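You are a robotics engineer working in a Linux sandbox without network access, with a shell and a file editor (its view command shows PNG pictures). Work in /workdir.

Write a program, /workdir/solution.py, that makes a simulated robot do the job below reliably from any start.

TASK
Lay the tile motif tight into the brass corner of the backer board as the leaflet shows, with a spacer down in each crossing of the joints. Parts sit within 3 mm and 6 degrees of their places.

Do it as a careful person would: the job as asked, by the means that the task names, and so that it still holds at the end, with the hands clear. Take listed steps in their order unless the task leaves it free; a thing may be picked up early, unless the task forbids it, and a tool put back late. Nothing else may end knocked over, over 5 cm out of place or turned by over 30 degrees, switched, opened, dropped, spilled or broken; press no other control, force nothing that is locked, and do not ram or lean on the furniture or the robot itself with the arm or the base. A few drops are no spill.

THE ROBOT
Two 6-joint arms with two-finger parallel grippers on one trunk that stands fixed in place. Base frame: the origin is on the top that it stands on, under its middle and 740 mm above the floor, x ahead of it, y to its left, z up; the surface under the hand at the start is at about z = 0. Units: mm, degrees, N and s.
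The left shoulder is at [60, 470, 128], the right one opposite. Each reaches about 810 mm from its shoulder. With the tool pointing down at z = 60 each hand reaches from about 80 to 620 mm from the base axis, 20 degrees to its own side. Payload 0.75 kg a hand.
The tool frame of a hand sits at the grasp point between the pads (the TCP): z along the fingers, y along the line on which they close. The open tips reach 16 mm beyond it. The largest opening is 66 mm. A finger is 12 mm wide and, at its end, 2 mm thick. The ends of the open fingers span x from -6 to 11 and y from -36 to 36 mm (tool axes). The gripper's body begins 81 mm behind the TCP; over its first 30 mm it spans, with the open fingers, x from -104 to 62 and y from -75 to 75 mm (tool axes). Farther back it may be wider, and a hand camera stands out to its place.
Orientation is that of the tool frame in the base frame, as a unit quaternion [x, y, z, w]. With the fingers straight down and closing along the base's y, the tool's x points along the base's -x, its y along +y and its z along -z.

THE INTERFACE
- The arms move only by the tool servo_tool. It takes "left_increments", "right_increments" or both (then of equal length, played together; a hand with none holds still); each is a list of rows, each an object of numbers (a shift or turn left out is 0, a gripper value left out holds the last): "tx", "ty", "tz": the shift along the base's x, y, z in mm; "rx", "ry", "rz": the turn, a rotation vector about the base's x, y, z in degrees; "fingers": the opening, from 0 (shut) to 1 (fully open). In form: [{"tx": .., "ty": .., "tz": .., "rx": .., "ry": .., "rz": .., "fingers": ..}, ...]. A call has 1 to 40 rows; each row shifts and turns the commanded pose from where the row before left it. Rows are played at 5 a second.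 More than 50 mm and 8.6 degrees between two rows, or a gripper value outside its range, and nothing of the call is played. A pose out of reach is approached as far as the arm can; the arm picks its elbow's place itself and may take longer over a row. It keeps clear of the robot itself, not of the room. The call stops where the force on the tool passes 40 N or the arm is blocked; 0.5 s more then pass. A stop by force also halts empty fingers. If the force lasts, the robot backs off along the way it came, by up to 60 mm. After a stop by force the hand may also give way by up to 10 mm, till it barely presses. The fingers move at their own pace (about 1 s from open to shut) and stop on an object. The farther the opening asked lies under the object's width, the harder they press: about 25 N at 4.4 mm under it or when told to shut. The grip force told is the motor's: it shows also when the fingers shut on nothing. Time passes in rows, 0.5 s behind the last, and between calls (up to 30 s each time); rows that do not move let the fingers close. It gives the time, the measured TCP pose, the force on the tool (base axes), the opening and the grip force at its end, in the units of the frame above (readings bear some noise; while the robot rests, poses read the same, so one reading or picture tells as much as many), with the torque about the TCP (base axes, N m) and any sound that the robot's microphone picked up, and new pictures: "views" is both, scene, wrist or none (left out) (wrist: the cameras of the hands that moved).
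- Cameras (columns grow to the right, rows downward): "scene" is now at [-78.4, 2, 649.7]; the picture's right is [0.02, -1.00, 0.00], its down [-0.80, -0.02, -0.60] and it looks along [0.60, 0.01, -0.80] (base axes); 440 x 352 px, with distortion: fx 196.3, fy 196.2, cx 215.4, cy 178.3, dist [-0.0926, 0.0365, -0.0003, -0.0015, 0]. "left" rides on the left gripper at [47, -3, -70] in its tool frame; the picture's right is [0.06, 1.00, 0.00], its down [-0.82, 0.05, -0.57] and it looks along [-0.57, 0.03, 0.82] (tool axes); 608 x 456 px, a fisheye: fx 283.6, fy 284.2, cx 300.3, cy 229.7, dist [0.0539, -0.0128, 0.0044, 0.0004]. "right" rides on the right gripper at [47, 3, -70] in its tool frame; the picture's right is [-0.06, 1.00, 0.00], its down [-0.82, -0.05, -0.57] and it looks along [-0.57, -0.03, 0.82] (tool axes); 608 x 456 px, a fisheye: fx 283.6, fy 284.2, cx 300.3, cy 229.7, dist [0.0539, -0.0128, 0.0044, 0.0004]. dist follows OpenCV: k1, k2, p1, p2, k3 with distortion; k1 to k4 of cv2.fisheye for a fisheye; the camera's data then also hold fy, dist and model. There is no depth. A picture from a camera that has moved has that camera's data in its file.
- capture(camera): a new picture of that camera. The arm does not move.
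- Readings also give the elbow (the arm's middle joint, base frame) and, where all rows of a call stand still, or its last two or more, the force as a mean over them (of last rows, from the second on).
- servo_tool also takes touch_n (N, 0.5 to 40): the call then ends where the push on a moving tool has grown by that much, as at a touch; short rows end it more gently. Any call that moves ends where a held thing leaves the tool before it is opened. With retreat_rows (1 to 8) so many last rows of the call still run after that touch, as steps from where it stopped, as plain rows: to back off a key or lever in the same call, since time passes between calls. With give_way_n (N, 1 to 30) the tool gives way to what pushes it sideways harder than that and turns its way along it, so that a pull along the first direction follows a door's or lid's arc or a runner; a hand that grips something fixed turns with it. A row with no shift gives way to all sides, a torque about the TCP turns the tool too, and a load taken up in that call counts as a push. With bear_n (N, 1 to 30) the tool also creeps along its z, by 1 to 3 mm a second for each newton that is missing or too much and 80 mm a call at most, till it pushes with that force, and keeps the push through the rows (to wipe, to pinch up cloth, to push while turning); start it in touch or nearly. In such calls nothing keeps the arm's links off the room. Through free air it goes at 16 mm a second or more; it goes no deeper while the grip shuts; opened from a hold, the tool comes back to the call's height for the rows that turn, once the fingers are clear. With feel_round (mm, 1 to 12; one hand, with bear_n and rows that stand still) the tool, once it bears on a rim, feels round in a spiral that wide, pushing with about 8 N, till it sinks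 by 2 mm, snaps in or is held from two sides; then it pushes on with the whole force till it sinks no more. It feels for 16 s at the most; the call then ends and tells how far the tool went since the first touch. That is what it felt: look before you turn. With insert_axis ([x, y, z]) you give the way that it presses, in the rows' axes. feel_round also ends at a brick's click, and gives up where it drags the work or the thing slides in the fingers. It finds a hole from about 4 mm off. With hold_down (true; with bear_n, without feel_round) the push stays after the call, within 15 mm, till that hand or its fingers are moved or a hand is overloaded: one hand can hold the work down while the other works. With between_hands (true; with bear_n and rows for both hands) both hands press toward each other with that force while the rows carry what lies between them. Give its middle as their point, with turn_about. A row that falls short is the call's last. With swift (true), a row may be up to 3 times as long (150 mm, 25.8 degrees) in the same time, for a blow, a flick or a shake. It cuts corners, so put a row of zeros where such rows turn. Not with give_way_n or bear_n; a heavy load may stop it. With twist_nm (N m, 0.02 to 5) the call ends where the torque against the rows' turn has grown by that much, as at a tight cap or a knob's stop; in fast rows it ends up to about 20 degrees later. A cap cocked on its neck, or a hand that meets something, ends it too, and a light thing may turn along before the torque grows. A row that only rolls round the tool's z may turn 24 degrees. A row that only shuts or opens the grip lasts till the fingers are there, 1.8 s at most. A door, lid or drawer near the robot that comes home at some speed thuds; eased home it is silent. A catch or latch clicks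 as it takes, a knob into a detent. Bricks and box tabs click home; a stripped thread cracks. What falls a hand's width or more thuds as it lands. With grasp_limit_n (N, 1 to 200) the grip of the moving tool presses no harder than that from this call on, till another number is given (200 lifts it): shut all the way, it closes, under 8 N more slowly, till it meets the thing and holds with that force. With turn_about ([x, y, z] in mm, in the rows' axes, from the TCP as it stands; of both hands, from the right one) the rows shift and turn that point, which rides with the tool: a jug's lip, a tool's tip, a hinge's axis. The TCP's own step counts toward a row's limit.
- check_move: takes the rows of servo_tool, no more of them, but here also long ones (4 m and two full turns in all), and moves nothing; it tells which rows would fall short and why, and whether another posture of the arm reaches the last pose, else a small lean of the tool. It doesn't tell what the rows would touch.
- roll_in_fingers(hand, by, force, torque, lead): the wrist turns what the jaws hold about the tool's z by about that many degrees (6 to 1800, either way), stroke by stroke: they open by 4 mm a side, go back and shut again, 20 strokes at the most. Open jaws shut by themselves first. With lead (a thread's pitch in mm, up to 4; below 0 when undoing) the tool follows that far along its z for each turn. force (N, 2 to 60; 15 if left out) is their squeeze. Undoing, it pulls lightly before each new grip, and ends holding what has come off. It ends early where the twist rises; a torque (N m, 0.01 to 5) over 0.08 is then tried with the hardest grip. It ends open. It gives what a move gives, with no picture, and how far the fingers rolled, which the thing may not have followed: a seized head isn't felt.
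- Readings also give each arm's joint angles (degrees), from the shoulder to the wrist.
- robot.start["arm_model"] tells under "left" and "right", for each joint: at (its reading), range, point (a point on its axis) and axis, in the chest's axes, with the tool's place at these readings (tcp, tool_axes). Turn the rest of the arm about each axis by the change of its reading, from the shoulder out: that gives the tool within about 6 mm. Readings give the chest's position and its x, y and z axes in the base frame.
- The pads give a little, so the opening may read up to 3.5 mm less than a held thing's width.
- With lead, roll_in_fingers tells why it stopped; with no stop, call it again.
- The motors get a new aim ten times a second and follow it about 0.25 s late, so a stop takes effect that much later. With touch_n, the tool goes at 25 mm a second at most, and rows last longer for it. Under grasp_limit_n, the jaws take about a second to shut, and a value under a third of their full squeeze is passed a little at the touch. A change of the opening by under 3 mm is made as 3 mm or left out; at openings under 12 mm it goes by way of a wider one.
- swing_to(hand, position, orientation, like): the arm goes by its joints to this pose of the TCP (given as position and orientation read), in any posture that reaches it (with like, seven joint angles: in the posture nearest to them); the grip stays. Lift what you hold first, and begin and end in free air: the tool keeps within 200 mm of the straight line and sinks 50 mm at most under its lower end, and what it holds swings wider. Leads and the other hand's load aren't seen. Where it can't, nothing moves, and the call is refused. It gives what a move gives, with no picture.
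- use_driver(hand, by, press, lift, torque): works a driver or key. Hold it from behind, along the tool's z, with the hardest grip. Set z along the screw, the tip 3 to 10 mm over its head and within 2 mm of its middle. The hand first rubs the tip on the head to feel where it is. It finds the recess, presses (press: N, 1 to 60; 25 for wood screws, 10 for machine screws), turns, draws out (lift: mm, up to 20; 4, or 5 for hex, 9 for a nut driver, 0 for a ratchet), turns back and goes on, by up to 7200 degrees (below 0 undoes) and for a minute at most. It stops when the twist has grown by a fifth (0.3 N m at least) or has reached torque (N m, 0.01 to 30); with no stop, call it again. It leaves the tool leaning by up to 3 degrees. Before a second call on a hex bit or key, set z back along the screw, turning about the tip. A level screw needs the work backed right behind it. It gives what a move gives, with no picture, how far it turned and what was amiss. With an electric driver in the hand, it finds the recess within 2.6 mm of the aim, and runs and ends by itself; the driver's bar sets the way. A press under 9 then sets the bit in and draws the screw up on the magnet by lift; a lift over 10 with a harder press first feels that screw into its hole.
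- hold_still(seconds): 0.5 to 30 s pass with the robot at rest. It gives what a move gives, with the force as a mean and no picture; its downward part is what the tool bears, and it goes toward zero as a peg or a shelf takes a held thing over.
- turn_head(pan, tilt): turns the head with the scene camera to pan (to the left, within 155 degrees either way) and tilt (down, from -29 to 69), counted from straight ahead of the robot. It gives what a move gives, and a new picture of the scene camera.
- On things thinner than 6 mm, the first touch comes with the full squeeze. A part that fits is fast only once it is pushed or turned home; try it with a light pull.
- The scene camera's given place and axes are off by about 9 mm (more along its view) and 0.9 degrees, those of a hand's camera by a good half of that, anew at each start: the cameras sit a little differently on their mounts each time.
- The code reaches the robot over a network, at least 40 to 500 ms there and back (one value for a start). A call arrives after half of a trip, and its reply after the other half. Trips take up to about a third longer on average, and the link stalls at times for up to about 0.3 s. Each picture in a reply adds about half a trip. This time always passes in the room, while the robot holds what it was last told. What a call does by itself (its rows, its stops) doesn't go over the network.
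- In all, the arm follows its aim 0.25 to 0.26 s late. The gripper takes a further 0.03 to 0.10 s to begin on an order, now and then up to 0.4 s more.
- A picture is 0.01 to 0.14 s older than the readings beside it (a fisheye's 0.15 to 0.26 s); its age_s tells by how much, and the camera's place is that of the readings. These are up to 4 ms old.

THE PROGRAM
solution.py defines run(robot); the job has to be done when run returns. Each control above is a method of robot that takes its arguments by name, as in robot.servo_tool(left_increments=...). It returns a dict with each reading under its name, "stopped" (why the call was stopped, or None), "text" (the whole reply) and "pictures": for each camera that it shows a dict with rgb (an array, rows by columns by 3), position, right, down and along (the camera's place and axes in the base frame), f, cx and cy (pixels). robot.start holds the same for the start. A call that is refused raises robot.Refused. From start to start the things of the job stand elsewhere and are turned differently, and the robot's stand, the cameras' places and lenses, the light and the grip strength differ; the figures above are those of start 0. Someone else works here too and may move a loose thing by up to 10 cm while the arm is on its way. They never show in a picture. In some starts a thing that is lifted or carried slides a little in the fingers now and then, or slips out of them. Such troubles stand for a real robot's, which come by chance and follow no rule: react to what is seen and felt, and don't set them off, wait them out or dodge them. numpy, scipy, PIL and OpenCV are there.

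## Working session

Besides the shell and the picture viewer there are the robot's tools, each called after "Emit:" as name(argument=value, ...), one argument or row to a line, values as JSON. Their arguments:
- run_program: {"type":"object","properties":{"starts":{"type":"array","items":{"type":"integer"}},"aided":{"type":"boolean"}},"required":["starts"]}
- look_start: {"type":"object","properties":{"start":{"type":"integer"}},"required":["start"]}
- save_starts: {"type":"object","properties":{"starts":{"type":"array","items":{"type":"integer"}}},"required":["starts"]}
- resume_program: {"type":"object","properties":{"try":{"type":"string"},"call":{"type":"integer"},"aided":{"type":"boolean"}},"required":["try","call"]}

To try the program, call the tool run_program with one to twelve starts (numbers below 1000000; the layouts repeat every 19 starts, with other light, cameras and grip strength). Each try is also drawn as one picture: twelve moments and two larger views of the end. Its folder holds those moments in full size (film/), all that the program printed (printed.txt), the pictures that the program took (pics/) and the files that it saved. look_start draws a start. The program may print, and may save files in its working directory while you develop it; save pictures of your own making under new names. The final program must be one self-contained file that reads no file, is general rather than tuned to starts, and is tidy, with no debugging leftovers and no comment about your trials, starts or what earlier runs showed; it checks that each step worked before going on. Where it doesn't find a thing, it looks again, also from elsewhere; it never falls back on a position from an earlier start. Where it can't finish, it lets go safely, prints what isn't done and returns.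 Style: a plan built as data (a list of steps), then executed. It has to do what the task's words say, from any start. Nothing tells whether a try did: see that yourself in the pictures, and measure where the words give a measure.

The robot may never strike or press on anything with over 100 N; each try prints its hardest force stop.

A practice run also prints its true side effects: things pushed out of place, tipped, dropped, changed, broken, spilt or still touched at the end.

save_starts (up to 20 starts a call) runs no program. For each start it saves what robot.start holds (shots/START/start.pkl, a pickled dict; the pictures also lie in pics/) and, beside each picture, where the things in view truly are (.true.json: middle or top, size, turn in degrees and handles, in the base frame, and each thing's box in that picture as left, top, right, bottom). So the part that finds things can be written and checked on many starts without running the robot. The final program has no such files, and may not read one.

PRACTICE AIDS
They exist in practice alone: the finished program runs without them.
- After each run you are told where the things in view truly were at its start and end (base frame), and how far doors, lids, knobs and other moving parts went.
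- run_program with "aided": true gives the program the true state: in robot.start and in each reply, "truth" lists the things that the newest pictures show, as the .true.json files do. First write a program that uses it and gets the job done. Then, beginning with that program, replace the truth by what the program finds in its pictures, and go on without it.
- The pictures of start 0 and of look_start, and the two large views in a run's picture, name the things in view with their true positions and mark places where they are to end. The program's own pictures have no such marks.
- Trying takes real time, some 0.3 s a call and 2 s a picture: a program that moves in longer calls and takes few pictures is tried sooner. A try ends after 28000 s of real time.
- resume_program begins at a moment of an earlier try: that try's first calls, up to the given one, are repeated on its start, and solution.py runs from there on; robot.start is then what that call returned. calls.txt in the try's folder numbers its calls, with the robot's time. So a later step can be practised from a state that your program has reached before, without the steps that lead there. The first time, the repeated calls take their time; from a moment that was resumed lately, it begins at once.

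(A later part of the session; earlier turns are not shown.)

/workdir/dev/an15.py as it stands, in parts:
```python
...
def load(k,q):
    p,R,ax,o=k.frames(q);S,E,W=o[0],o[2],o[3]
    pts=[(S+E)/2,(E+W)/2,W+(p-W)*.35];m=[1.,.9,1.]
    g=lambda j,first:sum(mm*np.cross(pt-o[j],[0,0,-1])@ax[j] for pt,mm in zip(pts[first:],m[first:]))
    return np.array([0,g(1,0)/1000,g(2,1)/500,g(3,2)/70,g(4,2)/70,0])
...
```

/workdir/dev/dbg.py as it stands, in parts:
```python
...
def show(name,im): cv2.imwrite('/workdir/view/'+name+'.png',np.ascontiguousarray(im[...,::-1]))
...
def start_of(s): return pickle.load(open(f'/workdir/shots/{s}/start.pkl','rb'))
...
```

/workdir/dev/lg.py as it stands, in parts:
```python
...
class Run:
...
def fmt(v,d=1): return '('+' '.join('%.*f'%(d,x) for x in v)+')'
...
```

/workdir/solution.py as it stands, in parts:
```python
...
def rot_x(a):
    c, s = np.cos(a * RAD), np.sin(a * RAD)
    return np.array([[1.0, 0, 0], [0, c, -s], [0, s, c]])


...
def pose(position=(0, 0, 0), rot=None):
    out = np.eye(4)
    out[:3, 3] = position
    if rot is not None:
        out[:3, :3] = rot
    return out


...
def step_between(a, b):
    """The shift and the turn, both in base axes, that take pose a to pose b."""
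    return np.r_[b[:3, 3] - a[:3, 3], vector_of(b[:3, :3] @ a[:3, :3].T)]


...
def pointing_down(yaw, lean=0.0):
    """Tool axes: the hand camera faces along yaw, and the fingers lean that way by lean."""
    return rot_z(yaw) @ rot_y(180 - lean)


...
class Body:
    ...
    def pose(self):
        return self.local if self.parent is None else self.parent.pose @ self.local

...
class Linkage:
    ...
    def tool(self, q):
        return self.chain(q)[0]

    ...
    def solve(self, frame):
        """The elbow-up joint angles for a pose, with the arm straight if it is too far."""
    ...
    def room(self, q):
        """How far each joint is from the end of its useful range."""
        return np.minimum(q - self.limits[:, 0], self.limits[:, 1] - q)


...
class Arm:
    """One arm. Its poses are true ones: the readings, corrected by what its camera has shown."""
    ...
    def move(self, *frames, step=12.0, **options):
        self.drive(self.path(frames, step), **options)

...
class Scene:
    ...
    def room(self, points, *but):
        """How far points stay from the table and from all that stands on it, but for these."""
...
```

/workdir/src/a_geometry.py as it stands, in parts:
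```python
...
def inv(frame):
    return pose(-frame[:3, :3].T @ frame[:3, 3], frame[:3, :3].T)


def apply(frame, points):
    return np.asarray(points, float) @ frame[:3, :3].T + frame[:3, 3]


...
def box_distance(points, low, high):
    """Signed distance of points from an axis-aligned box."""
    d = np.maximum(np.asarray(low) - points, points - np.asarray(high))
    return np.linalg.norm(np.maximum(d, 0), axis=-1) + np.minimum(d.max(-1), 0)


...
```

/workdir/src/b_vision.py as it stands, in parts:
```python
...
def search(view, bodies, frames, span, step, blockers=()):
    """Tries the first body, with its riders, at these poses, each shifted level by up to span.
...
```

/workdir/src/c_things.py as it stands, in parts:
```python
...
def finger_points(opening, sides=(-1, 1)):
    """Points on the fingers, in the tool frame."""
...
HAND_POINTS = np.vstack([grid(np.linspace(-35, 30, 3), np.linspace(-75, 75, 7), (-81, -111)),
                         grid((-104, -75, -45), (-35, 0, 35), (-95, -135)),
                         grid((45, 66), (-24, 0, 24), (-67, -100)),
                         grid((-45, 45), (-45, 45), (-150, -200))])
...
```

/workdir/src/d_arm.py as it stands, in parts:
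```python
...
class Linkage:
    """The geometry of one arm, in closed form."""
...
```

```bash
cd /workdir && cat dev/harness.py dev/lg.py dev/build.py dev/ed.py dev/mock.py
```

```text
# ---- dev harness
import pickle, traceback, functools
LOG = []; STACK = []
def _strip(r):
    r = dict(r)
    if r.get("pictures"):
        r["pictures"] = {k: {a: b for a, b in p.items() if a != "rgb"} for k, p in r["pictures"].items()}
    return r
class Spy:
    def __init__(s, robot):
        s.robot = robot; s.start = robot.start; s.Refused = robot.Refused; s.n = 0
    def __getattr__(s, name):
        def call(**kw):
            r = getattr(s.robot, name)(**kw); s.n += 1
            LOG.append(dict(what="call", n=s.n, name=name, kw=kw, r=_strip(r), stack=list(STACK)))
            return r
        return call
def _state(sc):
    return dict(clutter=sc.clutter and (sc.clutter.depths, sc.clutter.places), slots={id(t): t.slot for t in sc.things}, boards=[b.pose for b in sc.boards], shares=[(b.seen, b.expected) for b in sc.fixtures],
                things=[(id(t), t.kind, t.pose, "loose" if t.parent is None else "backer" if t.parent is sc.backer else t.parent.side, t.seen, t.expected, t.match) for t in sc.things],
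                arms={a.side: dict(pose=a.pose, camera=a.camera, opening=a.opening, offsets=a.offsets.copy(), gain=a.gain, push_error=a.push_error, q=a.q, parked=a.parked, held_width=a.held_width) for a in sc.arms})
import io
class _P(pickle.Pickler):
    def persistent_id(s, o):
        if isinstance(o, type) and o.__name__ in ("Tiler", "Scene", "Arm", "Servo", "Linkage", "Clutter", "Board", "Rails", "Tile", "Spacer"): return o.__name__
        if o is SPY: return "robot"
        if isinstance(o, np.ndarray) and o.size > 5000: return "big%d" % o.ndim
def _freeze(sc):
    b = io.BytesIO(); _P(b, 4).dump(sc); return b.getvalue()
def _trace(cls, name, snap=False):
    f = getattr(cls, name)
    @functools.wraps(f)
    def g(self, *a, **k):
        STACK.append(name + "".join(" %s" % (x,) for x in a if isinstance(x, (tuple, int, np.integer))))
        if name == "look": LOG.append(dict(what="before", n=SPY.n + (a[0].picture is None), side=a[0].side, scene=_freeze(self)))
        try:
            return f(self, *a, **k)
        except Exception as e:
            if not getattr(e, "logged", 0):
                if not isinstance(e, Trouble):
                    e = Trouble("BUG " + traceback.format_exc()[-500:])
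                e.logged = 1; LOG.append(dict(what="trouble", n=SPY.n, text=str(e), stack=list(STACK)))
            raise e
        finally:
            if snap:
                LOG.append(dict(what=name, n=SPY.n, stack=list(STACK), side=a[0].side if name == "look" else None, state=_state(getattr(self, "scene", self))))
            STACK.pop()
    setattr(cls, name, g)
for _n in ("look", "locate", "update", "find_boards"): _trace(Scene, _n, True)
for _c in (Handler, Tiler):
  for _n in [n for n in vars(_c) if not n.startswith("_") and n not in ("cost", "wanted", "lies", "landing", "seat", "seatings", "check_hold", "skew", "bring") and callable(vars(_c)[n]) and not isinstance(vars(_c)[n], staticmethod)]:
    _trace(_c, _n, _n in ("lay_tile", "set_spacer", "close_up", "is_down", "inspect"))
PLAN = [(a, getattr(Tiler, b.__name__, b), c) for a, b, c in PLAN]
_run = run
def run(robot):
    global SPY
    SPY = Spy(robot)
    try:
        _run(SPY)
    except Exception:
        print(traceback.format_exc()[-700:])
    pickle.dump(dict(start=_strip(robot.start), log=LOG), open("log.pkl", "wb"))
exec(open('/workdir/dev/dbg.py').read())
import os
class Run:
    def __init__(s,name):
        s.dir=glob.glob('/workdir/runs/'+name.replace(':','_start'))[0];D=pickle.load(open(s.dir+'/log.pkl','rb'));s.start=D['start'];s.log=D['log']
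        s.calls={l['n']:l for l in s.log if l['what']=='call'};s.states={}
        for l in s.log:
            if 'state' in l: s.states.setdefault(l['n'],[]).append(l)
        s.files=dict(zip([n for n,l in s.calls.items() if l['r'].get('pictures')],sorted(f for f in glob.glob(s.dir+'/pics/*.png') if '/000_' not in f)))
    def picture(s,n,side):
        p=dict((s.calls[n]['r'] if n else s.start)['pictures'][side]);p['rgb']=cv2.imread(s.files[n] if n else f'{s.dir}/pics/000_{side}.png')[...,::-1];return p
    def scene(s,n,which=-1):
        st=s.states[n][which]['state'];side=s.states[n][0]['side'];a=st['arms'][side]
        v=View(s.picture(n,side),a['gain']);v.pose=a['pose']@a['camera'];Fingers(a['pose'],a['opening']).mask(v)
        B=[Board(st['boards'][0],110,110,26,'grey'),Board(st['boards'][1],115,140,12,'wood'),Board(st['boards'][2],115,140,24,'wood')]
        B.append(Rails(B[0].pose,B[0]));T=[]
        for i,k,P,par,*_ in st['things']:
            t=Spacer(P) if k=='spacer' else Tile(P,k);t.where=par;T.append(t)
        return v,B,T,a
    def image(s,n,z=1,crop=None,raw=False,which=-1):
        v,B,T,a=s.scene(n,which);im=cv2.resize(np.clip(v.rgb,0,255).astype('uint8'),None,fx=z,fy=z,interpolation=cv2.INTER_CUBIC)
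        held=[t for t in T if t.where in('left','right')]
        for b in ([] if raw else held+B+[t for t in T if t not in held]):
            P,uv,nr,c,nm=edge_samples(v,b,[] if b in held else [x for x in B+T if x not in held])
            if b in held: b.mask(v,4) if 0 else None
            o,w=match_edges(v,uv,nr,c,2)
            for p,oo,ww in zip(uv,o,w): cv2.circle(im,tuple((((p+.5)*z-.5)*16).astype(int)),13,(0,255,0) if ww>.3 and abs(oo)<1.2 else (255,0,255),-1,cv2.LINE_AA,4)
            if b in held: b.mask(v,4)
        if crop:
            c=(v.project(apply(a['pose'],TIP))*z).astype(int);h=int(crop*z);im=cv2.copyMakeBorder(im,h,h,h,h,0)[c[1]+h//4:c[1]+2*h-h//4,c[0]:c[0]+2*h]
        im=im[::-1,::-1].copy();cv2.putText(im,'%s %d %s'%(s.dir.split('/')[-1],n,'>'.join(x.split()[0] for x in s.calls[n]['stack'][-3:])),(3,14),0,.45,(255,255,0),1);return im
    def thaw(s,n):
        "the scene as it was just before the look at call n: (scene, arm)"
        import io
        l=[l for l in s.log if l['what']=='before' and l['n']==n][0];run=s
        class U(pickle.Unpickler):
            def persistent_load(u,x): return None if x in('robot','big3') else run.states[n][0]['state']['clutter'][0] if x=='big2' else globals()[x]
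        sc=U(io.BytesIO(l['scene'])).load();arm=sc.arms[l['side']=='right'];arm.take(dict(s.calls[n]['r'],pictures={arm.side:s.picture(n,arm.side)}));return sc,arm
    def trace(s,a,b):
        for l in s.log:
            if not a<=l['n']<=b: continue
            if l['what']=='trouble': print('   !!',l['text'])
            if l['what']=='call' and l['name']=='servo_tool':
                d=[k for k in l['kw'] if 'incr' in k][0].split('_')[0];r=l['r'];x=''
                if l['n'] in s.states:
                    st=s.states[l['n']][-1]['state'];Bi=inv(st['boards'][0]);x='tip'+fmt(apply(Bi@st['arms'][d]['pose'],TIP))+' B%d/%d'%tuple(np.add(st['shares'][0],st['shares'][3]))
                    tip=apply(st['arms'][d]['pose'],TIP);T=sorted(st['things'],key=lambda t:(t[3]!=d,np.linalg.norm(t[2][:3,3]-tip)))[:1]
                    for i,k,P,par,se,ex,m in T:
                        Q=Bi@P;x+=' %s/%s%s y%.1f t%.1f %d/%d'%(k[:2],par[0],fmt(Q[:3,3]),wrap(yaw_of(Q),90),tilt_of(Q),se,ex)+(' m%.2f'%m if k=='spacer' else '')
                print(l['n'],d[0],'>'.join(y.split()[0][:9] for y in l['stack'][-1:]),'r%d'%len(l['kw'][d+'_increments']),'o%.1f'%r[d+'_opening'],'g%.0f'%r[d+'_grip_force'],'F%s'%fmt(r[d+'_wrist_force'],0),x)
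    def troubles(s):
        return [(l['n'],'>'.join(l['stack']),l['text']) for l in s.log if l['what']=='trouble']
def fmt(v,d=1): return '('+' '.join('%.*f'%(d,x) for x in v)+')'
if __name__=='__main__':
    cmd,*A=sys.argv[1:]
    if cmd=='tr': Run(A[0]).trace(int(A[1]),int(A[2]))
    if cmd=='tb':
        for d in sorted(glob.glob('/workdir/runs/%s_start*'%A[0])):
            for t in Run(d.split('/')[-1]).troubles(): print(d.split('start')[1],*t)
    if cmd in('im','crop','raw','rawcrop'):
        ims=[]
        for a in A:
            run,ns=a.split('@');R=Run(run)
            ims+=[R.image(int(n),*((2,100) if 'crop' in cmd else (1,None)),raw='raw' in cmd) for n in ns.split(',')]
        show('a',tile_up(ims,min(len(ims),3 if 'crop' in cmd else 2)))
import sys,glob
src=''.join(open(f).read() for f in sorted(glob.glob('/workdir/src/[a-z]_*.py')))
for extra in sys.argv[1:]: src+=open('/workdir/dev/'+extra+'.py').read()
compile(src,'solution.py','exec');open('/workdir/solution.py','w').write(src);print(src.count('\n'),'lines')
def sub(f,a,b,n=1):
    p='/workdir/src/'+[x for x in __import__('os').listdir('/workdir/src') if x.startswith(f)][0];s=open(p).read();assert s.count(a)>=1,(f,a);assert n==0 or s.count(a)==n,(f,a,s.count(a));open(p,'w').write(s.replace(a,b))
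exec(open('/workdir/dev/dbg.py').read())
import time,traceback
class Fake:
    class Refused(Exception): pass
    def __init__(s,n):
        s.start=start_of(n);s.n=n;s.state={k:v for k,v in s.start.items() if k.startswith(('left_','right_'))};s.t=0;s.pics=0;s.calls=0
        s.sv={d:Servo(Linkage(s.start,d)) for d in('left','right')};s.cmd={d:reading(s.start,d) for d in s.sv};s.rng=np.random.default_rng(n)
    def capture(s,camera): return s.start
    def servo_tool(s,views=None,swift=False,**kw):
        (k,rows),=kw.items();d=k.split('_')[0];assert 1<=len(rows)<=40,len(rows);s.calls+=1;s.t+=len(rows)*.2+.8;s.pics+=bool(views)
        q=np.array(s.state[d+'_joint angles'])[JOINTS];sv=s.sv[d]
        for r in rows:
            st=np.array([r[a] for a in('tx','ty','tz','rx','ry','rz')]);m=3 if swift else 1
            assert np.linalg.norm(st[:3])<50*m and np.linalg.norm(st[3:])<8.6*m,st
            s.cmd[d]=stepped(s.cmd[d],st);aim=sv.aim(s.cmd[d])
            q=np.clip(q,aim-sv.lag(q,np.ones(6)),aim-sv.lag(q,-np.ones(6)))
            q=np.clip(q,aim-sv.lag(q,np.ones(6)),aim-sv.lag(q,-np.ones(6)))
            if 'fingers' in r:
                o=r['fingers']*66;s.state[d+'_grip_force']=0
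                if o==0: o=s.width-1;s.state[d+'_grip_force']=25
                s.state[d+'_opening']=o
        T=sv.linkage.tool(q);J=np.zeros(7);J[JOINTS]=q
        s.state.update({d+'_position':T[:3,3],d+'_orientation':Rotation.from_matrix(T[:3,:3]).as_quat(),d+'_joint angles':J})
        return dict(s.state,stopped=None,text='')
def setup(n,move=(0,0)):
    rb=Fake(n);w=Tiler(rb);sc=w.scene;T=truth_of(n);sc.find_boards(rb.start['pictures']['scene'])
    for b,nm in zip(sc.boards,('backer board','tile parts board','spacer parts board')):
        t=[t for t in T if t['name']==nm]
        if t:b.pose=flat(*t[0]['centre'][:2],0,t[0]['yaw'])
    sc.backer.pose=shifted(sc.backer.pose,(*move,0))
    X=np.arange(68)[:,None]*5+300.;Y=np.arange(240)[None]*5-600.;sb=sc.boards[2].position;tb=sc.boards[1].position;fx=527 if max(sb[0],tb[0])>312 else 477;cy={4:-91,13:59,18:59}.get(n,9 if tb[1]>275 else -41)
    sc.clutter.depths=np.minimum(X-fx,np.where(Y<cy-150,Y-(cy-150),999));sc.clutter.places=np.array([b.position[:2] for b in sc.boards])
    plain=sorted([t for t in T if t['name']=='plain tile'],key=lambda t:t['centre'][1]);kinds=['teal','blue']+list(rb.rng.permutation(['teal','blue','yellow']))
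    for t in T:
        c=np.array(t['centre'])
        if t['name'].endswith(' tile'):
            R=rot_z(t['yaw'])
            if t['tilt']:
                b=sc.boards[1];l=apply(inv(b.pose),c)[:2];ax=np.argmax(abs(l)-b.corners[2]);o=yaw_of(b.pose)+90*ax+180*(l[ax]<0);R=rot_z(o)@rot_y(t['tilt'])@rot_z(t['yaw']-o)
            sc.things.append(Tile(pose(c+5*R[:,2],R),'corner' if 'corner' in t['name'] else kinds[plain.index(t)]))
        if t['name']=='tile spacer':
            R=rot_z(rb.rng.uniform(0,360))@rot_y(t['tilt'])@rot_z(45*(t['tilt']==44));sc.things.append(Spacer(pose(c-5*R[:,2],R)))
    while not w.all_known():
        ks=[t.kind for t in sc.things]
        for k,m in(('corner',4),('teal',2),('blue',2),('yellow',1),('spacer',4)):
            if ks.count(k)<m:
                p=apply(sc.boards[2 if k=='spacer' else 1].pose,(*rb.rng.uniform(-90,90,2),0))
                if all(t.distance(p+UP*20)>45 for t in sc.things): sc.things.append(Spacer(pose(p+UP*24)) if k=='spacer' else Tile(pose(p+UP*22),k))
    def look(arm):
        if arm.held: arm.held.match=1
        for t in sc.things:t.seen=t.expected=50
        return 1
    def locate(v,t):
        if t.kind=='spacer' and 20<tilt_of(t.pose)<70: t.pose=resting(t.vertices,rot_z(np.arctan2(t.pose[1,2],t.pose[0,2])/RAD)@rot_y(54.5),*t.position[:2],sc.support(t.position))
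        elif t.kind=='spacer' and 70<tilt_of(t.pose)<150: t.pose=resting(t.vertices,rot_z(np.arctan2(t.pose[1,2],t.pose[0,2])/RAD)@rot_y(116),*t.position[:2],sc.support(t.position))
        elif t.kind!='spacer' and tilt_of(t.pose)<9: t.pose=flat(*t.position[:2],sc.support(t.position-UP*0)+10 if sc.backer.within(t.position)<0 else 36,yaw_of(t.pose))
        return True
    sc.look=look;sc.locate=locate;sc.update=lambda v:None;w.is_down=lambda *a:True;sc.find_boards=lambda p:None
    co=w.close_on
    def close_on(arm,thing,grip,width):
        rb.width=width;rb.notes.append('%s%s%d'%(arm.side[0],thing.kind[0],tilt_of(thing.pose)));co(arm,thing,grip,width)
    rb.notes=[];w.close_on=close_on
    return rb,w
if __name__=='__main__':
  for a in sys.argv[1:]:
    n,*mv=map(int,a.split(','));rb,w=setup(n,mv or (0,0));t0=time.time()
    for step in PLAN:
        try: step[1](w,*step[2])
        except Trouble as e: print('  ',step[0],e);break
    print(a,'sim %.0f s, %d calls, %d pics, cpu %.0f'%(rb.t,rb.calls,rb.pics,time.time()-t0),' '.join(rb.notes))
```

```bash
cd /workdir && cat dev/dbg.py | head -40; python3 dev/lg.py tb 010 | cut -c1-220
```

```text
import sys,glob,pickle,json
for f in sorted(glob.glob('/workdir/src/[a-z]_*.py')): exec(compile(open(f).read(),f,'exec'))
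np.set_printoptions(precision=2,suppress=True,linewidth=220,floatmode='fixed',sign=' ')
def show(name,im): cv2.imwrite('/workdir/view/'+name+'.png',np.ascontiguousarray(im[...,::-1]))
def reading(r,s): return pose(r[s+'_position'],Rotation.from_quat(r[s+'_orientation']).as_matrix())
def draw(view,bodies,z=1,blockers=(),text='',turn=None,mask=False):
    im=np.clip(view.rgb,0,255)
    if mask: im=im*(1-.4*view.hidden[...,None])+np.array([60,0,60])*view.hidden[...,None]
    im=cv2.resize(im.astype('uint8'),None,fx=z,fy=z,interpolation=cv2.INTER_CUBIC)
    for b in bodies:
        if not b.lines(np.array([1.,2,300])): continue
        P,uv,n,c,nm=edge_samples(view,b,[*bodies,*blockers])
        if not len(P):continue
        o,w=match_edges(view,uv,n,c,2)
        for p,oo,ww in zip(uv,o,w):
            cv2.circle(im,tuple((((p+.5)*z-.5)*16).astype(int)),14,(0,255,0) if ww>.3 and abs(oo)<1.2 else (255,0,0),-1,cv2.LINE_AA,4)
    if view.fisheye if turn is None else turn: im=im[::-1,::-1].copy()
    cv2.putText(im,text,(3,14),0,.5,(255,255,0),1)
    return im
def tile_up(ims,cols,w=None):
    if w: ims=[cv2.resize(i,(w,w*3//4),interpolation=cv2.INTER_AREA) for i in ims]
    ims=list(ims)
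    while len(ims)%cols: ims.append(ims[0]*0)
    return np.vstack([np.hstack(ims[i:i+cols]) for i in range(0,len(ims),cols)])
def start_of(s): return pickle.load(open(f'/workdir/shots/{s}/start.pkl','rb'))
def truth_of(s):
    T={}
    for c in ['scene','left','right']:
        for t in json.load(open(f'/workdir/shots/{s}/pics/000_{c}.true.json'))['things']: T[(t['name'],tuple(t['centre']))]=t
    return list(T.values())
0 153 lay_tile (1, 2)>place_tile (1, 2)>carry>travel>cruise the left arm stopped short: stopped in row 6 (left hand): the held thing left the tool; the commanded pose is now the measured one
0 305 set_spacer (1, 1)>fetch_spacer (1, 1) no hand can right a spacer
0 315 set_spacer (1, 1)>fetch_spacer (1, 1) no hand can right a spacer
0 325 set_spacer (1, 1)>fetch_spacer (1, 1) no hand can right a spacer
0 335 set_spacer (1, 1)>fetch_spacer (1, 1) no hand can right a spacer
0 345 set_spacer (1, 1)>fetch_spacer (1, 1) no hand can right a spacer
11 37 lay_tile (0, 1)>place_tile (0, 1)>take_tile>close_on the left arm stopped short: stopped in row 6 (left hand): the held thing left the tool; the commanded pose is now the measured one
11 138 lay_tile (1, 1)>place_tile (1, 1)>take_tile the left arm stopped short: out of reach
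11 150 lay_tile (1, 1)>place_tile (1, 1)>take_tile>travel>cruise the left arm stopped short: out of reach
11 163 lay_tile (1, 1)>place_tile (1, 1)>take_tile the left arm stopped short: out of reach
11 175 lay_tile (1, 1)>place_tile (1, 1)>take_tile>travel>cruise the left arm stopped short: out of reach
11 187 lay_tile (1, 1)>place_tile (1, 1)>take_tile>travel>cruise the left arm stopped short: out of reach
13 120 lay_tile (1, 1)>place_tile (1, 1)>take_tile>close_on the left arm stopped short: stopped in row 6 (left hand): the held thing left the tool; the commanded pose is now the measured one
13 218 lay_tile (2, 1)>place_tile (2, 1)>take_tile>find_again a teal part is not where it was
13 231 lay_tile (2, 1)>place_tile (2, 1)>take_tile>find_again a teal part is not where it was
13 247 lay_tile (2, 1)>place_tile (2, 1)>take_tile>close_on the right arm stopped short: stopped in row 5 (right hand): the held thing left the tool; the commanded pose is now the measured one
13 260 lay_tile (2, 1)>place_tile (2, 1)>take_tile>find_again a teal part is not where it was
15 327 set_spacer (1, 1)>sink a spacer does not go into its crossing
17 138 lay_tile (1, 2)>place_tile (1, 2) no hand can take a blue tile
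17 149 lay_tile (1, 2)>place_tile (1, 2) no hand can take a blue tile
17 159 lay_tile (1, 2)>place_tile (1, 2) no hand can take a blue tile
17 169 lay_tile (1, 2)>place_tile (1, 2) no hand can take a blue tile
17 179 lay_tile (1, 2)>place_tile (1, 2) no hand can take a blue tile
18 288 set_spacer (0, 0)>sink a spacer does not go into its crossing
18 335 set_spacer (0, 0)>sink a spacer does not go into its crossing
18 401 set_spacer (0, 0)>sink a spacer does not go into its crossing
18 448 set_spacer (0, 0)>sink a spacer does not go into its crossing
18 479 lay_tile (1, 0)>place_tile (1, 0)>choose_tile (1, 0)>at_hand no blue part is to be seen
18 503 lay_tile (1, 0)>place_tile (1, 0) no hand can take a blue tile
18 527 lay_tile (1, 0)>place_tile (1, 0)>choose_tile (1, 0)>at_hand no blue part is to be seen
18 551 lay_tile (1, 0)>place_tile (1, 0)>choose_tile (1, 0)>at_hand no blue part is to be seen
18 575 lay_tile (1, 0)>place_tile (1, 0)>choose_tile (1, 0)>at_hand no blue part is to be seen
2 261 set_spacer (0, 1) a spacer is not down in its crossing
3 60 lay_tile (0, 2)>place_tile (0, 2)>take_tile>find_again a corner part is not where it was
3 296 set_spacer (1, 1)>fetch_spacer (1, 1)>take_spacer>find_again a spacer part is not where it was
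3 308 set_spacer (1, 1)>fetch_spacer (1, 1)>take_spacer>find_again a spacer part is not where it was
7 138 lay_tile (1, 2)>place_tile (1, 2)>take_tile>find_again a blue part is not where it was
7 273 set_spacer (1, 1)>fetch_spacer (1, 1) no hand can right a spacer
7 282 set_spacer (1, 1)>fetch_spacer (1, 1) no hand can right a spacer
7 292 set_spacer (1, 1)>fetch_spacer (1, 1) no hand can right a spacer
7 302 set_spacer (1, 1)>fetch_spacer (1, 1) no hand can right a spacer
7 312 set_spacer (1, 1)>fetch_spacer (1, 1) no hand can right a spacer
9 251 set_spacer (0, 1)>fetch_spacer (0, 1)>take_spacer>travel>cruise the right arm stopped short: stopped in row 16 (right hand): the arm was blocked (arm near the robot's body); the commanded pose is now the measured o
9 262 set_spacer (0, 1)>fetch_spacer (0, 1)>take_spacer>travel>cruise the right arm stopped short: out of reach
9 285 set_spacer (1, 0)>fetch_spacer (1, 0)>take_spacer the right arm stopped short: out of reach
9 297 set_spacer (1, 0)>fetch_spacer (1, 0)>take_spacer>travel>cruise the right arm stopped short: out of reach
9 308 set_spacer (1, 0)>fetch_spacer (1, 0)>take_spacer>travel>cruise the right arm stopped short: out of reach
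9 319 set_spacer (1, 0)>fetch_spacer (1, 0)>take_spacer>travel>cruise the right arm stopped short: out of reach
9 330 set_spacer (1, 0)>fetch_spacer (1, 0)>take_spacer>travel>cruise the right arm stopped short: out of reach
```

```bash
cd /workdir && cat > /tmp/a.py <<'EOF'
exec(open('/workdir/dev/lg.py').read().split("if __name__")[0])
for nm in ('010:11','010:9'):
    R=Run(nm)
    k=0
    for n,l in R.calls.items():
        if l['r'].get('stopped'):
            k+=1
            if k<2: print(nm,n,l['r']['text'])
            d=[k for k in l['kw'] if 'incr' in k][0].split('_')[0]
            print(nm,n,l['r']['stopped'],fmt(l['r'][d+'_position']),fmt(l['r'][d+'_joint angles']))
print(R.start['arm_model'])
EOF
python3 /tmp/a.py
```

```text
010:11 37 time_s: 104.3
left_position: [388.6, 214.2, 61.7]
left_orientation: [-0.277, 0.955, 0.043, 0.093]
left_wrist_force: [2.8, -1.9, 0.8]
left_mean force: [0.51, -0.9, -3.06]
left_moment: [0.13, 0.04, 0.02]
left_opening: 0.0
left_grip_force: 24.4
left_joint angles: [43.5, 17.1, 0.0, 100.7, -13.2, 61.7, 82.1]
left_elbow: [165.0, 369.9, 397.0]
right_position: [271.7, -437.3, 203.5]
right_orientation: [-0.02, 1.0, 0.01, 0.004]
right_wrist_force: [-1.0, -0.1, -1.8]
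right_mean force: [1.49, -0.44, 0.86]
right_moment: [0.04, -0.06, 0.01]
right_opening: 65.9
right_grip_force: 0.1
right_joint angles: [7.7, -27.8, 0.0, 121.3, 1.1, 86.0, 5.3]
right_elbow: [-27.2, -481.9, 421.0]
left joints allow a turn about the tool's z of: [250.0, -90.0]
chest position: [0.1, -0.1, 128.1]
chest axes: [[1.0, 0.0, 0.0], [0.0, 1.0, 0.0], [0.0, 0.0, 1.0]]
head pan, tilt: [-0.1, 62.2]
stopped in row 6 (left hand): the held thing left the tool; the commanded pose is now the measured one
010:11 37 stopped in row 6 (left hand): the held thing left the tool; the commanded pose is now the measured one (388.6 214.2 61.7) (43.5 17.1 0.0 100.7 -13.2 61.7 82.1)
010:9 251 time_s: 534.3
left_position: [264.5, 449.0, 201.4]
left_orientation: [0.017, 1.0, 0.017, -0.001]
left_wrist_force: [-0.7, 1.2, -1.0]
left_moment: [-0.05, -0.14, 0.0]
left_opening: 54.1
left_grip_force: 0.0
left_joint angles: [7.7, -28.9, 0.0, 122.4, -1.9, 86.9, 5.7]
left_elbow: [-32.1, 482.0, 419.0]
right_position: [178.3, -359.8, 80.7]
right_orientation: [0.518, 0.846, 0.035, -0.119]
right_wrist_force: [-1.8, -1.9, -3.3]
right_moment: [0.09, -0.14, -0.04]
right_opening: 36.3
right_grip_force: 0.0
right_joint angles: [26.0, -29.1, 0.0, 148.0, 15.0, 66.0, 82.2]
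right_elbow: [-24.9, -511.0, 419.1]
right joints allow a turn about the tool's z of: [90.0, -250.0]
chest position: [-0.1, 0.1, 128.1]
chest axes: [[1.0, 0.0, 0.0], [0.0, 1.0, 0.0], [0.0, 0.0, 1.0]]
head pan, tilt: [8.5, 61.4]
stops so far: 1
stopped in row 16 (right hand): the arm was blocked (arm near the robot's body); the commanded pose is now the measured one
010:9 251 stopped in row 16 (right hand): the arm was blocked (arm near the robot's body); the commanded pose is now the measured one (178.3 -359.8 80.7) (26.0 -29.1 0.0 148.0 15.0 66.0 82.2)
{'left': {'at': [54.34, 30.3, 0.0, 47.85, -0.07, 102.82, 54.24], 'range': [[-175.0, 175.0], [-104.0, 70.0], [0.0, 0.0], [2.0, 178.0], [-175.0, 175.0], [-105.0, 126.0], [-175.0, 175.0]], 'point': [[60.0, 470.0, -48.0], [60.0, 470.0, 0.0], [60.0, 470.0, 0.0], [178.2, 305.3, 229.0], [292.3, 146.2, 270.1], [349.4, 66.7, 290.6], [348.5, 68.2, 185.9]], 'axis': [[0.0, 0.0, -1.0], [0.8125, 0.583, 0.0], [0.0, 0.0, 0.0], [0.8125, 0.583, 0.0], [-0.5706, 0.7951, -0.2054], [0.8123, 0.5832, 0.0012], [0.0088, -0.0143, 0.9999]], 'slides': [False, False, False, False, False, False, False], 'tcp': [347.7, 69.6, 90.9], 'tool_axes': [[-1.0, 0.0007, 0.0081], [0.0008, 0.9999, 0.0143], [-0.008, 0.0143, -0.9999]]}, 'right': {'at': [49.02, -1.97, 0.0, 79.7, -0.01, 102.86, 48.92], 'range': [[-175.0, 175.0], [-104.0, 70.0], [0.0, 0.0], [2.0, 178.0], [-175.0, 175.0], [-105.0, 126.0], [-175.0, 175.0]], 'point': [[60.0, -470.0, -48.0], [60.0, -470.0, 0.0], [60.0, -470.0, 0.0], [92.3, -432.8, 301.9], [220.4, -285.3, 344.4], [284.5, -211.5, 365.6], [283.8, -212.3, 260.9]], 'axis': [[0.0, 0.0, 1.0], [-0.755, 0.6557, 0.0], [0.0, 0.0, 0.0], [-0.755, 0.6557, 0.0], [0.6408, 0.7378, 0.2124], [-0.755, 0.6558, -0.0002], [-0.0066, -0.008, -0.9999]], 'slides': [False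, False, False, False, False, False, False], 'tcp': [283.3, -213.1, 165.9], 'tool_axes': [[-1.0, -0.001, 0.0059], [-0.001, 1.0, -0.008], [-0.0058, -0.008, -1.0]]}}
```

```bash
cd /workdir && cat > /tmp/a.py <<'EOF'
exec(open('/workdir/dev/lg.py').read().split("if __name__")[0])
for nm in ('010:11','010:9'):
    R=Run(nm)
    k=0
    for n,l in R.calls.items():
        if 'out of reach' in l['r']['text']:
            d=[k for k in l['kw'] if 'incr' in k][0].split('_')[0]
            print(nm,n,[x for x in l['r']['text'].split('\n') if 'reach' in x][0][:400],fmt(l['r'][d+'_position']),fmt(l['r'][d+'_joint angles']))
EOF
python3 /tmp/a.py; grep -n "check_move" dev/*.py | head
```

```text
010:11 138 left hand out of reach, approached as far as the arm can: row 1 (row 1: the arm would meet the robot's body; short by 10.0 mm and 1.0 degrees) (139.9 335.8 68.1) (71.7 -30.2 0.0 150.8 -11.1 61.7 68.9)
010:11 150 left hand out of reach, approached as far as the arm can: row 10 (row 10: the arm would meet the robot's body; short by 3.0 mm and 1.0 degrees) (143.9 336.4 70.1) (69.7 -30.7 0.0 150.5 -10.6 61.8 67.3)
010:11 163 left hand out of reach, approached as far as the arm can: row 1 (row 1: the arm would meet the robot's body; short by 13.0 mm and 2.0 degrees) (142.1 335.2 68.9) (70.5 -31.1 0.0 151.0 -10.6 61.0 67.6)
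010:11 175 left hand out of reach, approached as far as the arm can: row 10 (row 10: the arm would meet the robot's body; short by 4.0 mm and 1.0 degrees) (145.4 336.6 70.6) (68.4 -31.4 0.0 150.8 -10.0 61.2 66.0)
010:11 187 left hand out of reach, approached as far as the arm can: row 10 (row 10: the arm would meet the robot's body; short by 3.0 mm and 1.0 degrees) (144.9 336.2 70.1) (69.2 -31.1 0.0 150.8 -10.5 61.2 66.9)
010:9 262 right hand out of reach, approached as far as the arm can: row 7 (row 7: the arm would meet the robot's body; short by 32.0 mm and 10.0 degrees) (189.8 -379.2 88.7) (18.8 -35.0 0.0 149.4 14.1 65.5 67.4)
010:9 285 right hand out of reach, approached as far as the arm can: row 1 (row 1: the arm would meet the robot's body; short by 6.0 mm and 2.0 degrees) (170.7 -361.3 60.9) (33.1 -29.1 0.0 151.6 10.2 60.0 93.4)
010:9 297 right hand out of reach, approached as far as the arm can: row 6 (row 6: the arm would meet the robot's body; short by 35.0 mm and 14.0 degrees) (193.0 -380.2 84.1) (18.1 -31.6 0.0 148.5 14.0 65.7 66.4)
010:9 308 right hand out of reach, approached as far as the arm can: row 6 (row 6: the arm would meet the robot's body; short by 7.0 mm and 2.0 degrees) (192.1 -382.6 88.9) (17.6 -33.9 0.0 148.8 13.7 66.2 65.7)
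010:9 319 right hand out of reach, approached as far as the arm can: row 7 (row 7: the arm would meet the robot's body; short by 31.0 mm and 11.0 degrees) (191.3 -378.7 84.8) (18.6 -32.5 0.0 148.9 14.2 65.5 67.9)
010:9 330 right hand out of reach, approached as far as the arm can: row 8 (row 8: the arm would meet the robot's body; short by 26.0 mm and 9.0 degrees) (185.7 -369.3 80.1) (29.8 -28.5 0.0 146.8 7.9 66.0 86.4)
```

```bash
cd /workdir && cp solution.py /tmp/solution_010.py && mkdir -p old && cp -r src old/src_010 && cat > dev/exp11.py <<'EOF'


# ---- experiment: where the hand meets the robot's body
import pickle
def run(robot):
    rng = np.random.default_rng(int(abs(robot.start["left_position"][0] * 1000 + robot.start["right_position"][1] * 77)))
    out = []
    arms = [Arm(robot, s) for s in ("left", "right")]
    for arm in arms:
        arm.move(pose((270, -440 * arm.linkage.sign, 200), pointing_down(0)), step=36)
    for arm in arms:
        s = -arm.linkage.sign
        arm.move(pose((240, 300 * s, 150), pointing_down(0)), step=36)
        k = 0
        while k < 260:
            f = pose((rng.uniform(100, 300), s * rng.uniform(150, 520), rng.choice([rng.uniform(20, 80), rng.uniform(80, 200)], p=[.7, .3])), pointing_down(rng.uniform(0, 360), rng.uniform(-45, 45)) @ rot_x(rng.uniform(-15, 15)))
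            q = arm.linkage.solve(f)
            if arm.linkage.room(q).min() < 0 or q[2] < 128: continue
            k += 1
            q0 = arm.linkage.solve(arm.command)
            mids = [arm.command] + [arm.linkage.tool(np.r_[q0[:3] + (q[:3] - q0[:3]) * a, q0[3:] + (q[3:] - q0[3:]) * b]) for a, b in ((0, .33), (0, .66), (0, 1), (.5, 1), (.8, 1), (1, 1))]
            rows = [dict(zip(("tx", "ty", "tz", "rx", "ry", "rz"), map(float, step_between(a, b)))) for a, b in zip(mids, mids[1:])]
            try:
                r = robot.check_move(**{arm.side + "_increments": rows})
                out.append((arm.side, mids, r["text"]))
            except robot.Refused as e:
                out.append((arm.side, mids, "REFUSED " + str(e)))
        arm.move(pose((270, -440 * arm.linkage.sign, 200), pointing_down(0)), step=36)
    pickle.dump(out, open("log.pkl", "wb"))
EOF
python3 dev/build.py exp11
```

```text
2105 lines
```

Emit:
run_program(
  starts=[9,11,0],
  aided=true,
)

```text
start 9: the program ran to its end; ended at 109 s after 526 calls; force stops 0; side effects: none; picture: runs/011_start9/film.png
truly, at the start (base frame, mm): backer board middle [286.0, 28.0, 18.0], turned -94.0 degrees; corner tile middle [387.0, 232.0, 17.0], turned 82.0 degrees; plain tile middle [314.0, 418.0, 15.0], turned -36.0 degrees; corner tile middle [286.0, 327.0, 17.0], turned -178.0 degrees; plain tile middle [301.0, 224.0, 17.0], turned 91.0 degrees; plain tile middle [168.0, 317.0, 17.0], turned -101.0 degrees; plain tile middle [230.0, -145.0, 29.0], turned -90.0 degrees; corner tile middle [203.0, 197.0, 17.0], turned -35.0 degrees; plain tile middle [230.0, -305.0, 29.0], turned -90.0 degrees; corner tile middle [230.0, -225.0, 29.0], turned 0.0 degrees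; tile spacer middle [164.0, -353.0, 13.0], turned 105.0 degrees; tile spacer middle [467.0, -212.0, 10.0], turned 89.0 degrees; tile spacer middle [307.0, -356.0, 13.0], turned 38.0 degrees; tile spacer middle [453.0, -336.0, 12.0], turned -75.0 degrees; spacer parts board middle [300.0, -225.0, 12.0], turned -90.0 degrees; orange t-shirt middle [574.0, 9.0, 50.0], its own corners (two of the hem, then the upper outer ends) [[673.0, -34.0, 6.0], [640.0, -16.0, 5.0], [670.0, 49.0, 35.0], [670.0, 34.0, 8.0]], the middle of its top edge [515.0, 30.0, 82.0], 13% lying open
truly, at the end (base frame, mm): backer board middle [286.0, 28.0, 18.0], turned -94.0 degrees; corner tile middle [387.0, 232.0, 17.0], turned 82.0 degrees; plain tile middle [314.0, 418.0, 15.0], turned -36.0 degrees; corner tile middle [286.0, 327.0, 17.0], turned -178.0 degrees; plain tile middle [301.0, 224.0, 17.0], turned 91.0 degrees; plain tile middle [168.0, 317.0, 17.0], turned -101.0 degrees; plain tile middle [230.0, -145.0, 29.0], turned -90.0 degrees; corner tile middle [203.0, 197.0, 17.0], turned -35.0 degrees; plain tile middle [230.0, -305.0, 29.0], turned -90.0 degrees; corner tile middle [230.0, -225.0, 29.0], turned 0.0 degrees; tile spacer middle [164.0, -353.0, 13.0], turned 105.0 degrees; tile spacer middle [467.0, -212.0, 10.0], turned 89.0 degrees; tile spacer middle [307.0, -356.0, 13.0], turned 38.0 degrees; tile spacer middle [453.0, -336.0, 12.0], turned -75.0 degrees; tile parts board middle [300.0, 297.0, 6.0], turned -90.0 degrees; spacer parts board middle [300.0, -225.0, 12.0], turned -90.0 degrees

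start 11: the program ran to its end; ended at 185 s after 526 calls; force stops 0; side effects: none; picture: runs/011_start11/film.png
truly, at the start (base frame, mm): backer board middle [314.0, 18.0, 18.0], turned -89.0 degrees; corner tile middle [221.0, 352.0, 17.0], turned 83.0 degrees; plain tile middle [386.0, 209.0, 17.0], turned -55.0 degrees; corner tile middle [342.0, 415.0, 16.0], turned 53.0 degrees; plain tile middle [305.0, 250.0, 17.0], turned -90.0 degrees; plain tile middle [150.0, 332.0, 14.0], turned -96.0 degrees; plain tile middle [230.0, -145.0, 29.0], turned -90.0 degrees; corner tile middle [234.0, 203.0, 17.0], turned -115.0 degrees; plain tile middle [230.0, -305.0, 29.0], turned -90.0 degrees; corner tile middle [230.0, -225.0, 29.0], turned 0.0 degrees; tile spacer middle [332.0, -175.0, 29.0], turned -90.0 degrees; tile spacer middle [332.0, -275.0, 29.0], turned -90.0 degrees; tile spacer middle [412.0, -175.0, 29.0], turned -90.0 degrees; tile spacer middle [358.0, -392.0, 10.0], turned -176.0 degrees; spacer parts board middle [300.0, -225.0, 12.0], turned -90.0 degrees; tile parts board middle [300.0, 295.0, 6.0], turned -90.0 degrees
truly, at the end (base frame, mm): backer board middle [314.0, 18.0, 18.0], turned -89.0 degrees; corner tile middle [221.0, 352.0, 17.0], turned 83.0 degrees; plain tile middle [386.0, 209.0, 17.0], turned -55.0 degrees; corner tile middle [342.0, 415.0, 16.0], turned 53.0 degrees; plain tile middle [305.0, 250.0, 17.0], turned -90.0 degrees; plain tile middle [150.0, 332.0, 14.0], turned -96.0 degrees; plain tile middle [230.0, -145.0, 29.0], turned -90.0 degrees; corner tile middle [234.0, 203.0, 17.0], turned -115.0 degrees; plain tile middle [230.0, -305.0, 29.0], turned -90.0 degrees; corner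 tile middle [230.0, -225.0, 29.0], turned 0.0 degrees; tile spacer middle [332.0, -175.0, 29.0], turned -90.0 degrees; tile spacer middle [332.0, -275.0, 29.0], turned -90.0 degrees; tile spacer middle [412.0, -175.0, 29.0], turned -90.0 degrees; tile spacer middle [358.0, -392.0, 10.0], turned -176.0 degrees; tile parts board middle [300.0, 295.0, 6.0], turned -90.0 degrees; spacer parts board middle [300.0, -225.0, 12.0], turned -90.0 degrees

start 0: the program ran to its end; ended at 53 s after 526 calls; force stops 0; side effects: none; picture: runs/011_start0/film.png
truly, at the start (base frame, mm): backer board middle [302.0, -24.0, 18.0], turned -179.0 degrees; corner tile middle [386.0, 141.0, 16.0], turned 89.0 degrees; plain tile middle [458.0, 307.0, 17.0], turned -79.0 degrees; corner tile middle [377.0, 323.0, 17.0], turned -71.0 degrees; plain tile middle [463.0, 181.0, 17.0], turned 0.0 degrees; plain tile middle [221.0, 225.0, 17.0], turned 34.0 degrees; plain tile middle [264.0, -191.0, 29.0], turned -89.0 degrees; corner tile middle [224.0, 369.0, 17.0], turned 86.0 degrees; plain tile middle [266.0, -351.0, 29.0], turned -89.0 degrees; corner tile middle [265.0, -271.0, 29.0], turned 1.0 degrees; tile spacer middle [367.0, -219.0, 29.0], turned -89.0 degrees; tile spacer middle [408.0, -398.0, 13.0], turned -128.0 degrees; tile spacer middle [489.0, -240.0, 13.0], turned -134.0 degrees; tile spacer middle [448.0, -318.0, 29.0], turned -89.0 degrees; spacer parts board middle [335.0, -270.0, 12.0], turned -89.0 degrees; tile parts board middle [332.0, 258.0, 6.0], turned -90.0 degrees
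truly, at the end (base frame, mm): backer board middle [302.0, -24.0, 18.0], turned -179.0 degrees; corner tile middle [386.0, 141.0, 16.0], turned 89.0 degrees; plain tile middle [458.0, 307.0, 17.0], turned -79.0 degrees; corner tile middle [377.0, 323.0, 17.0], turned -71.0 degrees; plain tile middle [463.0, 181.0, 17.0], turned 0.0 degrees; plain tile middle [221.0, 225.0, 17.0], turned 34.0 degrees; plain tile middle [264.0, -191.0, 29.0], turned -89.0 degrees; corner tile middle [224.0, 369.0, 17.0], turned 86.0 degrees; plain tile middle [266.0, -351.0, 29.0], turned -89.0 degrees; corner tile middle [265.0, -271.0, 29.0], turned 1.0 degrees; tile spacer middle [367.0, -219.0, 29.0], turned -89.0 degrees; tile spacer middle [408.0, -398.0, 13.0], turned -128.0 degrees; tile spacer middle [489.0, -240.0, 13.0], turned -134.0 degrees; tile spacer middle [448.0, -318.0, 29.0], turned -89.0 degrees; spacer parts board middle [335.0, -270.0, 12.0], turned -89.0 degrees; tile parts board middle [332.0, 258.0, 6.0], turned -90.0 degrees
```

```bash
cd /workdir && cat > /tmp/a.py <<'EOF'
exec(open('/workdir/dev/dbg.py').read())
import re,collections
O=sum([pickle.load(open(f,'rb')) for f in glob.glob('runs/011_*/log.pkl')],[])
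print(len(O))
C=collections.Counter(re.sub(r'[-\d.]+','#',t)[:150] for s,m,t in O)
for k,v in C.most_common(10): print(v,k)
print([t for s,m,t in O if 'body' in t][:3])
EOF
python3 /tmp/a.py
```

```text
1560
1130 every row is in reach
134 right hand would fall short: row # (row #: the arm would meet the robot's body; short by # mm and # degrees; no clear posture reaches the last pose fr
115 left hand would fall short: row # (row #: the arm would meet the robot's body; short by # mm and # degrees; no clear posture reaches the last pose fro
89 right hand would fall short: row #, # (row #: the arm would meet the robot's body; short by # mm and # degrees; no clear posture reaches the last pose
87 left hand would fall short: row #, # (row #: the arm would meet the robot's body; short by # mm and # degrees; no clear posture reaches the last pose 
2 left hand would fall short: row #, #, # (row #: the arm would meet the robot's body; short by # mm and # degrees; no clear posture reaches the last po
2 right hand would fall short: row #, #, # (row #: the arm would meet the robot's body; short by # mm and # degrees; no clear posture reaches the last p
1 left hand would fall short: row #, # (row #: the arm would meet the robot's body; short by # mm and # degrees; another posture of the arm reaches the 
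["left hand would fall short: row 6 (row 6: the arm would meet the robot's body; short by 9.0 mm and 1.0 degrees; no clear posture reaches the last pose from here; it does with the tool turned by [8.0, 13.0, 0.0] degrees about the base axes)", "left hand would fall short: row 6 (row 6: the arm would meet the robot's body; short by 35.0 mm and 4.0 degrees; no clear posture reaches the last pose from here)", "left hand would fall short: row 5, 6 (row 5: the arm would meet the robot's body; short by 34.0 mm and 13.0 degrees; no clear posture reaches the last pose from here)"]
```

```bash
cd /workdir && cat > /tmp/a.py <<'EOF'
exec(open('/workdir/dev/dbg.py').read())
import re,collections
O=sum([pickle.load(open(f,'rb')) for f in glob.glob('runs/011_*/log.pkl')],[])
st=start_of(9);L={s:Linkage(st,s) for s in('left','right')}
X=[];Y=[];Q=[];F=[]
for s,m,t in O:
    bad=[int(x) for x in re.search(r'short: row ([\d, ]+) \(',t).group(1).split(',')] if 'short' in t else []
    for k in (5,6):
        f=m[k];q=L[s].solve(f);Q.append(q);Y.append(k in bad)
        F.append(inv(pose(L[s].shoulder))@f)
Y=np.array(Y);Q=np.array(Q);F=np.array(F)
def best(v):
    o=np.argsort(v);e=np.cumsum(~Y[o])+Y.sum()-np.cumsum(Y[o]);i=e.argmin();return e[i],v[o][i],np.percentile(v[Y],[99,100]),np.percentile(v[~Y],[0,1])
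print(len(Y),Y.sum())
print('elbow',best(-Q[:,2]))
W=F[:,:3,3]-F[:,:3,2]*L['left'].lengths[2];print('wrist',best(np.hypot(W[:,0],W[:,1])),best(np.linalg.norm(W,axis=1)))
H=np.array([apply(f,np.vstack([HAND_POINTS,finger_points(66)])) for f in F]);r=np.hypot(H[...,0],H[...,1])
for top in (-60,-30,0,30,60,100,200):
    print(top,best(np.hypot(r,np.maximum(H[...,2]-top,0)).min(1)))
import matplotlib;matplotlib.use('agg');import matplotlib.pyplot as P
f,a=P.subplots(1,2,figsize=(13,6));a[0].scatter(Q[:,2],np.hypot(r,np.maximum(H[...,2]-30,0)).min(1),c=Y,s=4,cmap='bwr');a[1].scatter(Q[:,2],Q[:,5],c=Y,s=4,cmap='bwr');P.savefig('view/a.png',dpi=80)
pickle.dump((Y,Q,F),open('/tmp/body.pkl','wb'))
EOF
python3 /tmp/a.py
```

```text
3120 611
elbow (np.int64(439), np.float64(-156.31940322834404), array([-142.23, -136.18]), array([-170.06, -162.45]))
wrist (np.int64(533), np.float64(105.08275934682806), array([ 238.32,  269.52]), array([ 18.23,  73.29])) (np.int64(439), np.float64(182.23393160626944), array([ 251.72,  280.43]), array([ 111.86,  151.09]))
-60 (np.int64(213), np.float64(93.96944758263714), array([ 111.86,  118.43]), array([ 59.75,  76.42]))
-30 (np.int64(251), np.float64(77.10512517775145), array([ 105.45,  114.77]), array([ 42.97,  62.42]))
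0 (np.int64(290), np.float64(59.63856605188249), array([ 103.91,  114.77]), array([ 20.85,  48.88]))
30 (np.int64(330), np.float64(58.5453108980594), array([ 103.85,  114.77]), array([  4.97,  35.98]))
60 (np.int64(371), np.float64(56.41742224378679), array([ 103.85,  114.77]), array([  3.18,  28.49]))
100 (np.int64(410), np.float64(50.94700921614677), array([ 103.85,  114.77]), array([  0.48,  18.84]))
200 (np.int64(436), np.float64(48.50431209256561), array([ 103.85,  114.77]), array([  0.48,  10.59]))Traceback (most recent call last):
  File "/tmp/a.py", line 20, in <module>
    import matplotlib;matplotlib.use('agg');import matplotlib.pyplot as P
    ^^^^^^^^^^^^^^^^^
ModuleNotFoundError: No module named 'matplotlib'
```

```bash
cd /workdir && cat > /tmp/b.py <<'EOF'
exec(open('/workdir/dev/dbg.py').read())
Y,Q,F=pickle.load(open('/tmp/body.pkl','rb'))
O=sum([pickle.load(open(f,'rb')) for f in glob.glob('runs/011_*/log.pkl')],[])
S=np.repeat([1 if s=='left' else -1 for s,m,t in O],2)
F=F.copy();F[:,2,3]+=128
from scipy.optimize import differential_evolution as de
HP=np.vstack([HAND_POINTS,finger_points(66)[::9]])
H=np.array([apply(f,HP) for f in F]);H[...,1]*=S[:,None]
def dist(p):
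    return box_distance(H,(-200,-p[1],-100),(p[0],p[2],p[3])).min(1)
def err(p):
    d=dist(p);return np.mean(1/(1+np.exp(np.clip((p[4]-d)*np.where(Y,1,-1)/3,-30,30))))
r=de(err,[(0,120),(0,600),(0,120),(0,200),(0,60)],maxiter=25,popsize=8,seed=0,polish=False);print(r.x,r.fun*len(Y))
d=dist(r.x);print(np.percentile(d[Y],[50,90,99,100]),np.percentile(d[~Y],[0,1,5,10]))
def dist2(p):
    rr=np.hypot(H[...,0]-p[1],H[...,1]);return np.hypot(np.maximum(rr-p[0],0),np.maximum(H[...,2]-p[3],0)).min(1)
def err2(p):
    d=dist2(p);return np.mean(1/(1+np.exp(np.clip((p[4]-d)*np.where(Y,1,-1)/3,-30,30))))
r=de(err2,[(0,120),(-40,40),(0,1),(0,200),(0,100)],maxiter=25,popsize=8,seed=0,polish=False);print(r.x,r.fun*len(Y))
d2=dist2(r.x);print(np.percentile(d2[Y],[50,90,99,100]),np.percentile(d2[~Y],[0,1,5,10]))
im=np.full((600,1200,3),255,'uint8')
for k,(a,b) in enumerate([(Q[:,2],d),(Q[:,5]*S/6+145,d)]):
    for x,y,bad in zip(a,b,Y): cv2.circle(im,(int((x-115)*9)+600*k,int(550-y*3)),2,(255,0,0) if bad else (0,0,255),-1)
show('a',im)
EOF
python3 /tmp/b.py
```

```text
Traceback (most recent call last):
  File "/tmp/b.py", line 2, in <module>
    Y,Q,F=pickle.load(open('/tmp/body.pkl','rb'))
                      ~~~~^^^^^^^^^^^^^^^^^^^^^^
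FileNotFoundError: [Errno 2] No such file or directory: '/tmp/body.pkl'
```

```bash
cd /workdir && sed -i '/matplotlib/d;/P.subplots/d' /tmp/a.py && python3 /tmp/a.py >/dev/null && python3 /tmp/b.py
```

```text
[ 54.73  42.13  34.12  38.98  58.26] 144.32094615228408
[  35.89   60.24  116.89  138.95] [ 38.12  53.42  65.43  73.77]
[ 51.86   4.96   0.57  29.53  68.20] 143.3863588965345
[  43.45   69.19  127.23  148.71] [ 46.90  61.56  74.92  82.55]
```

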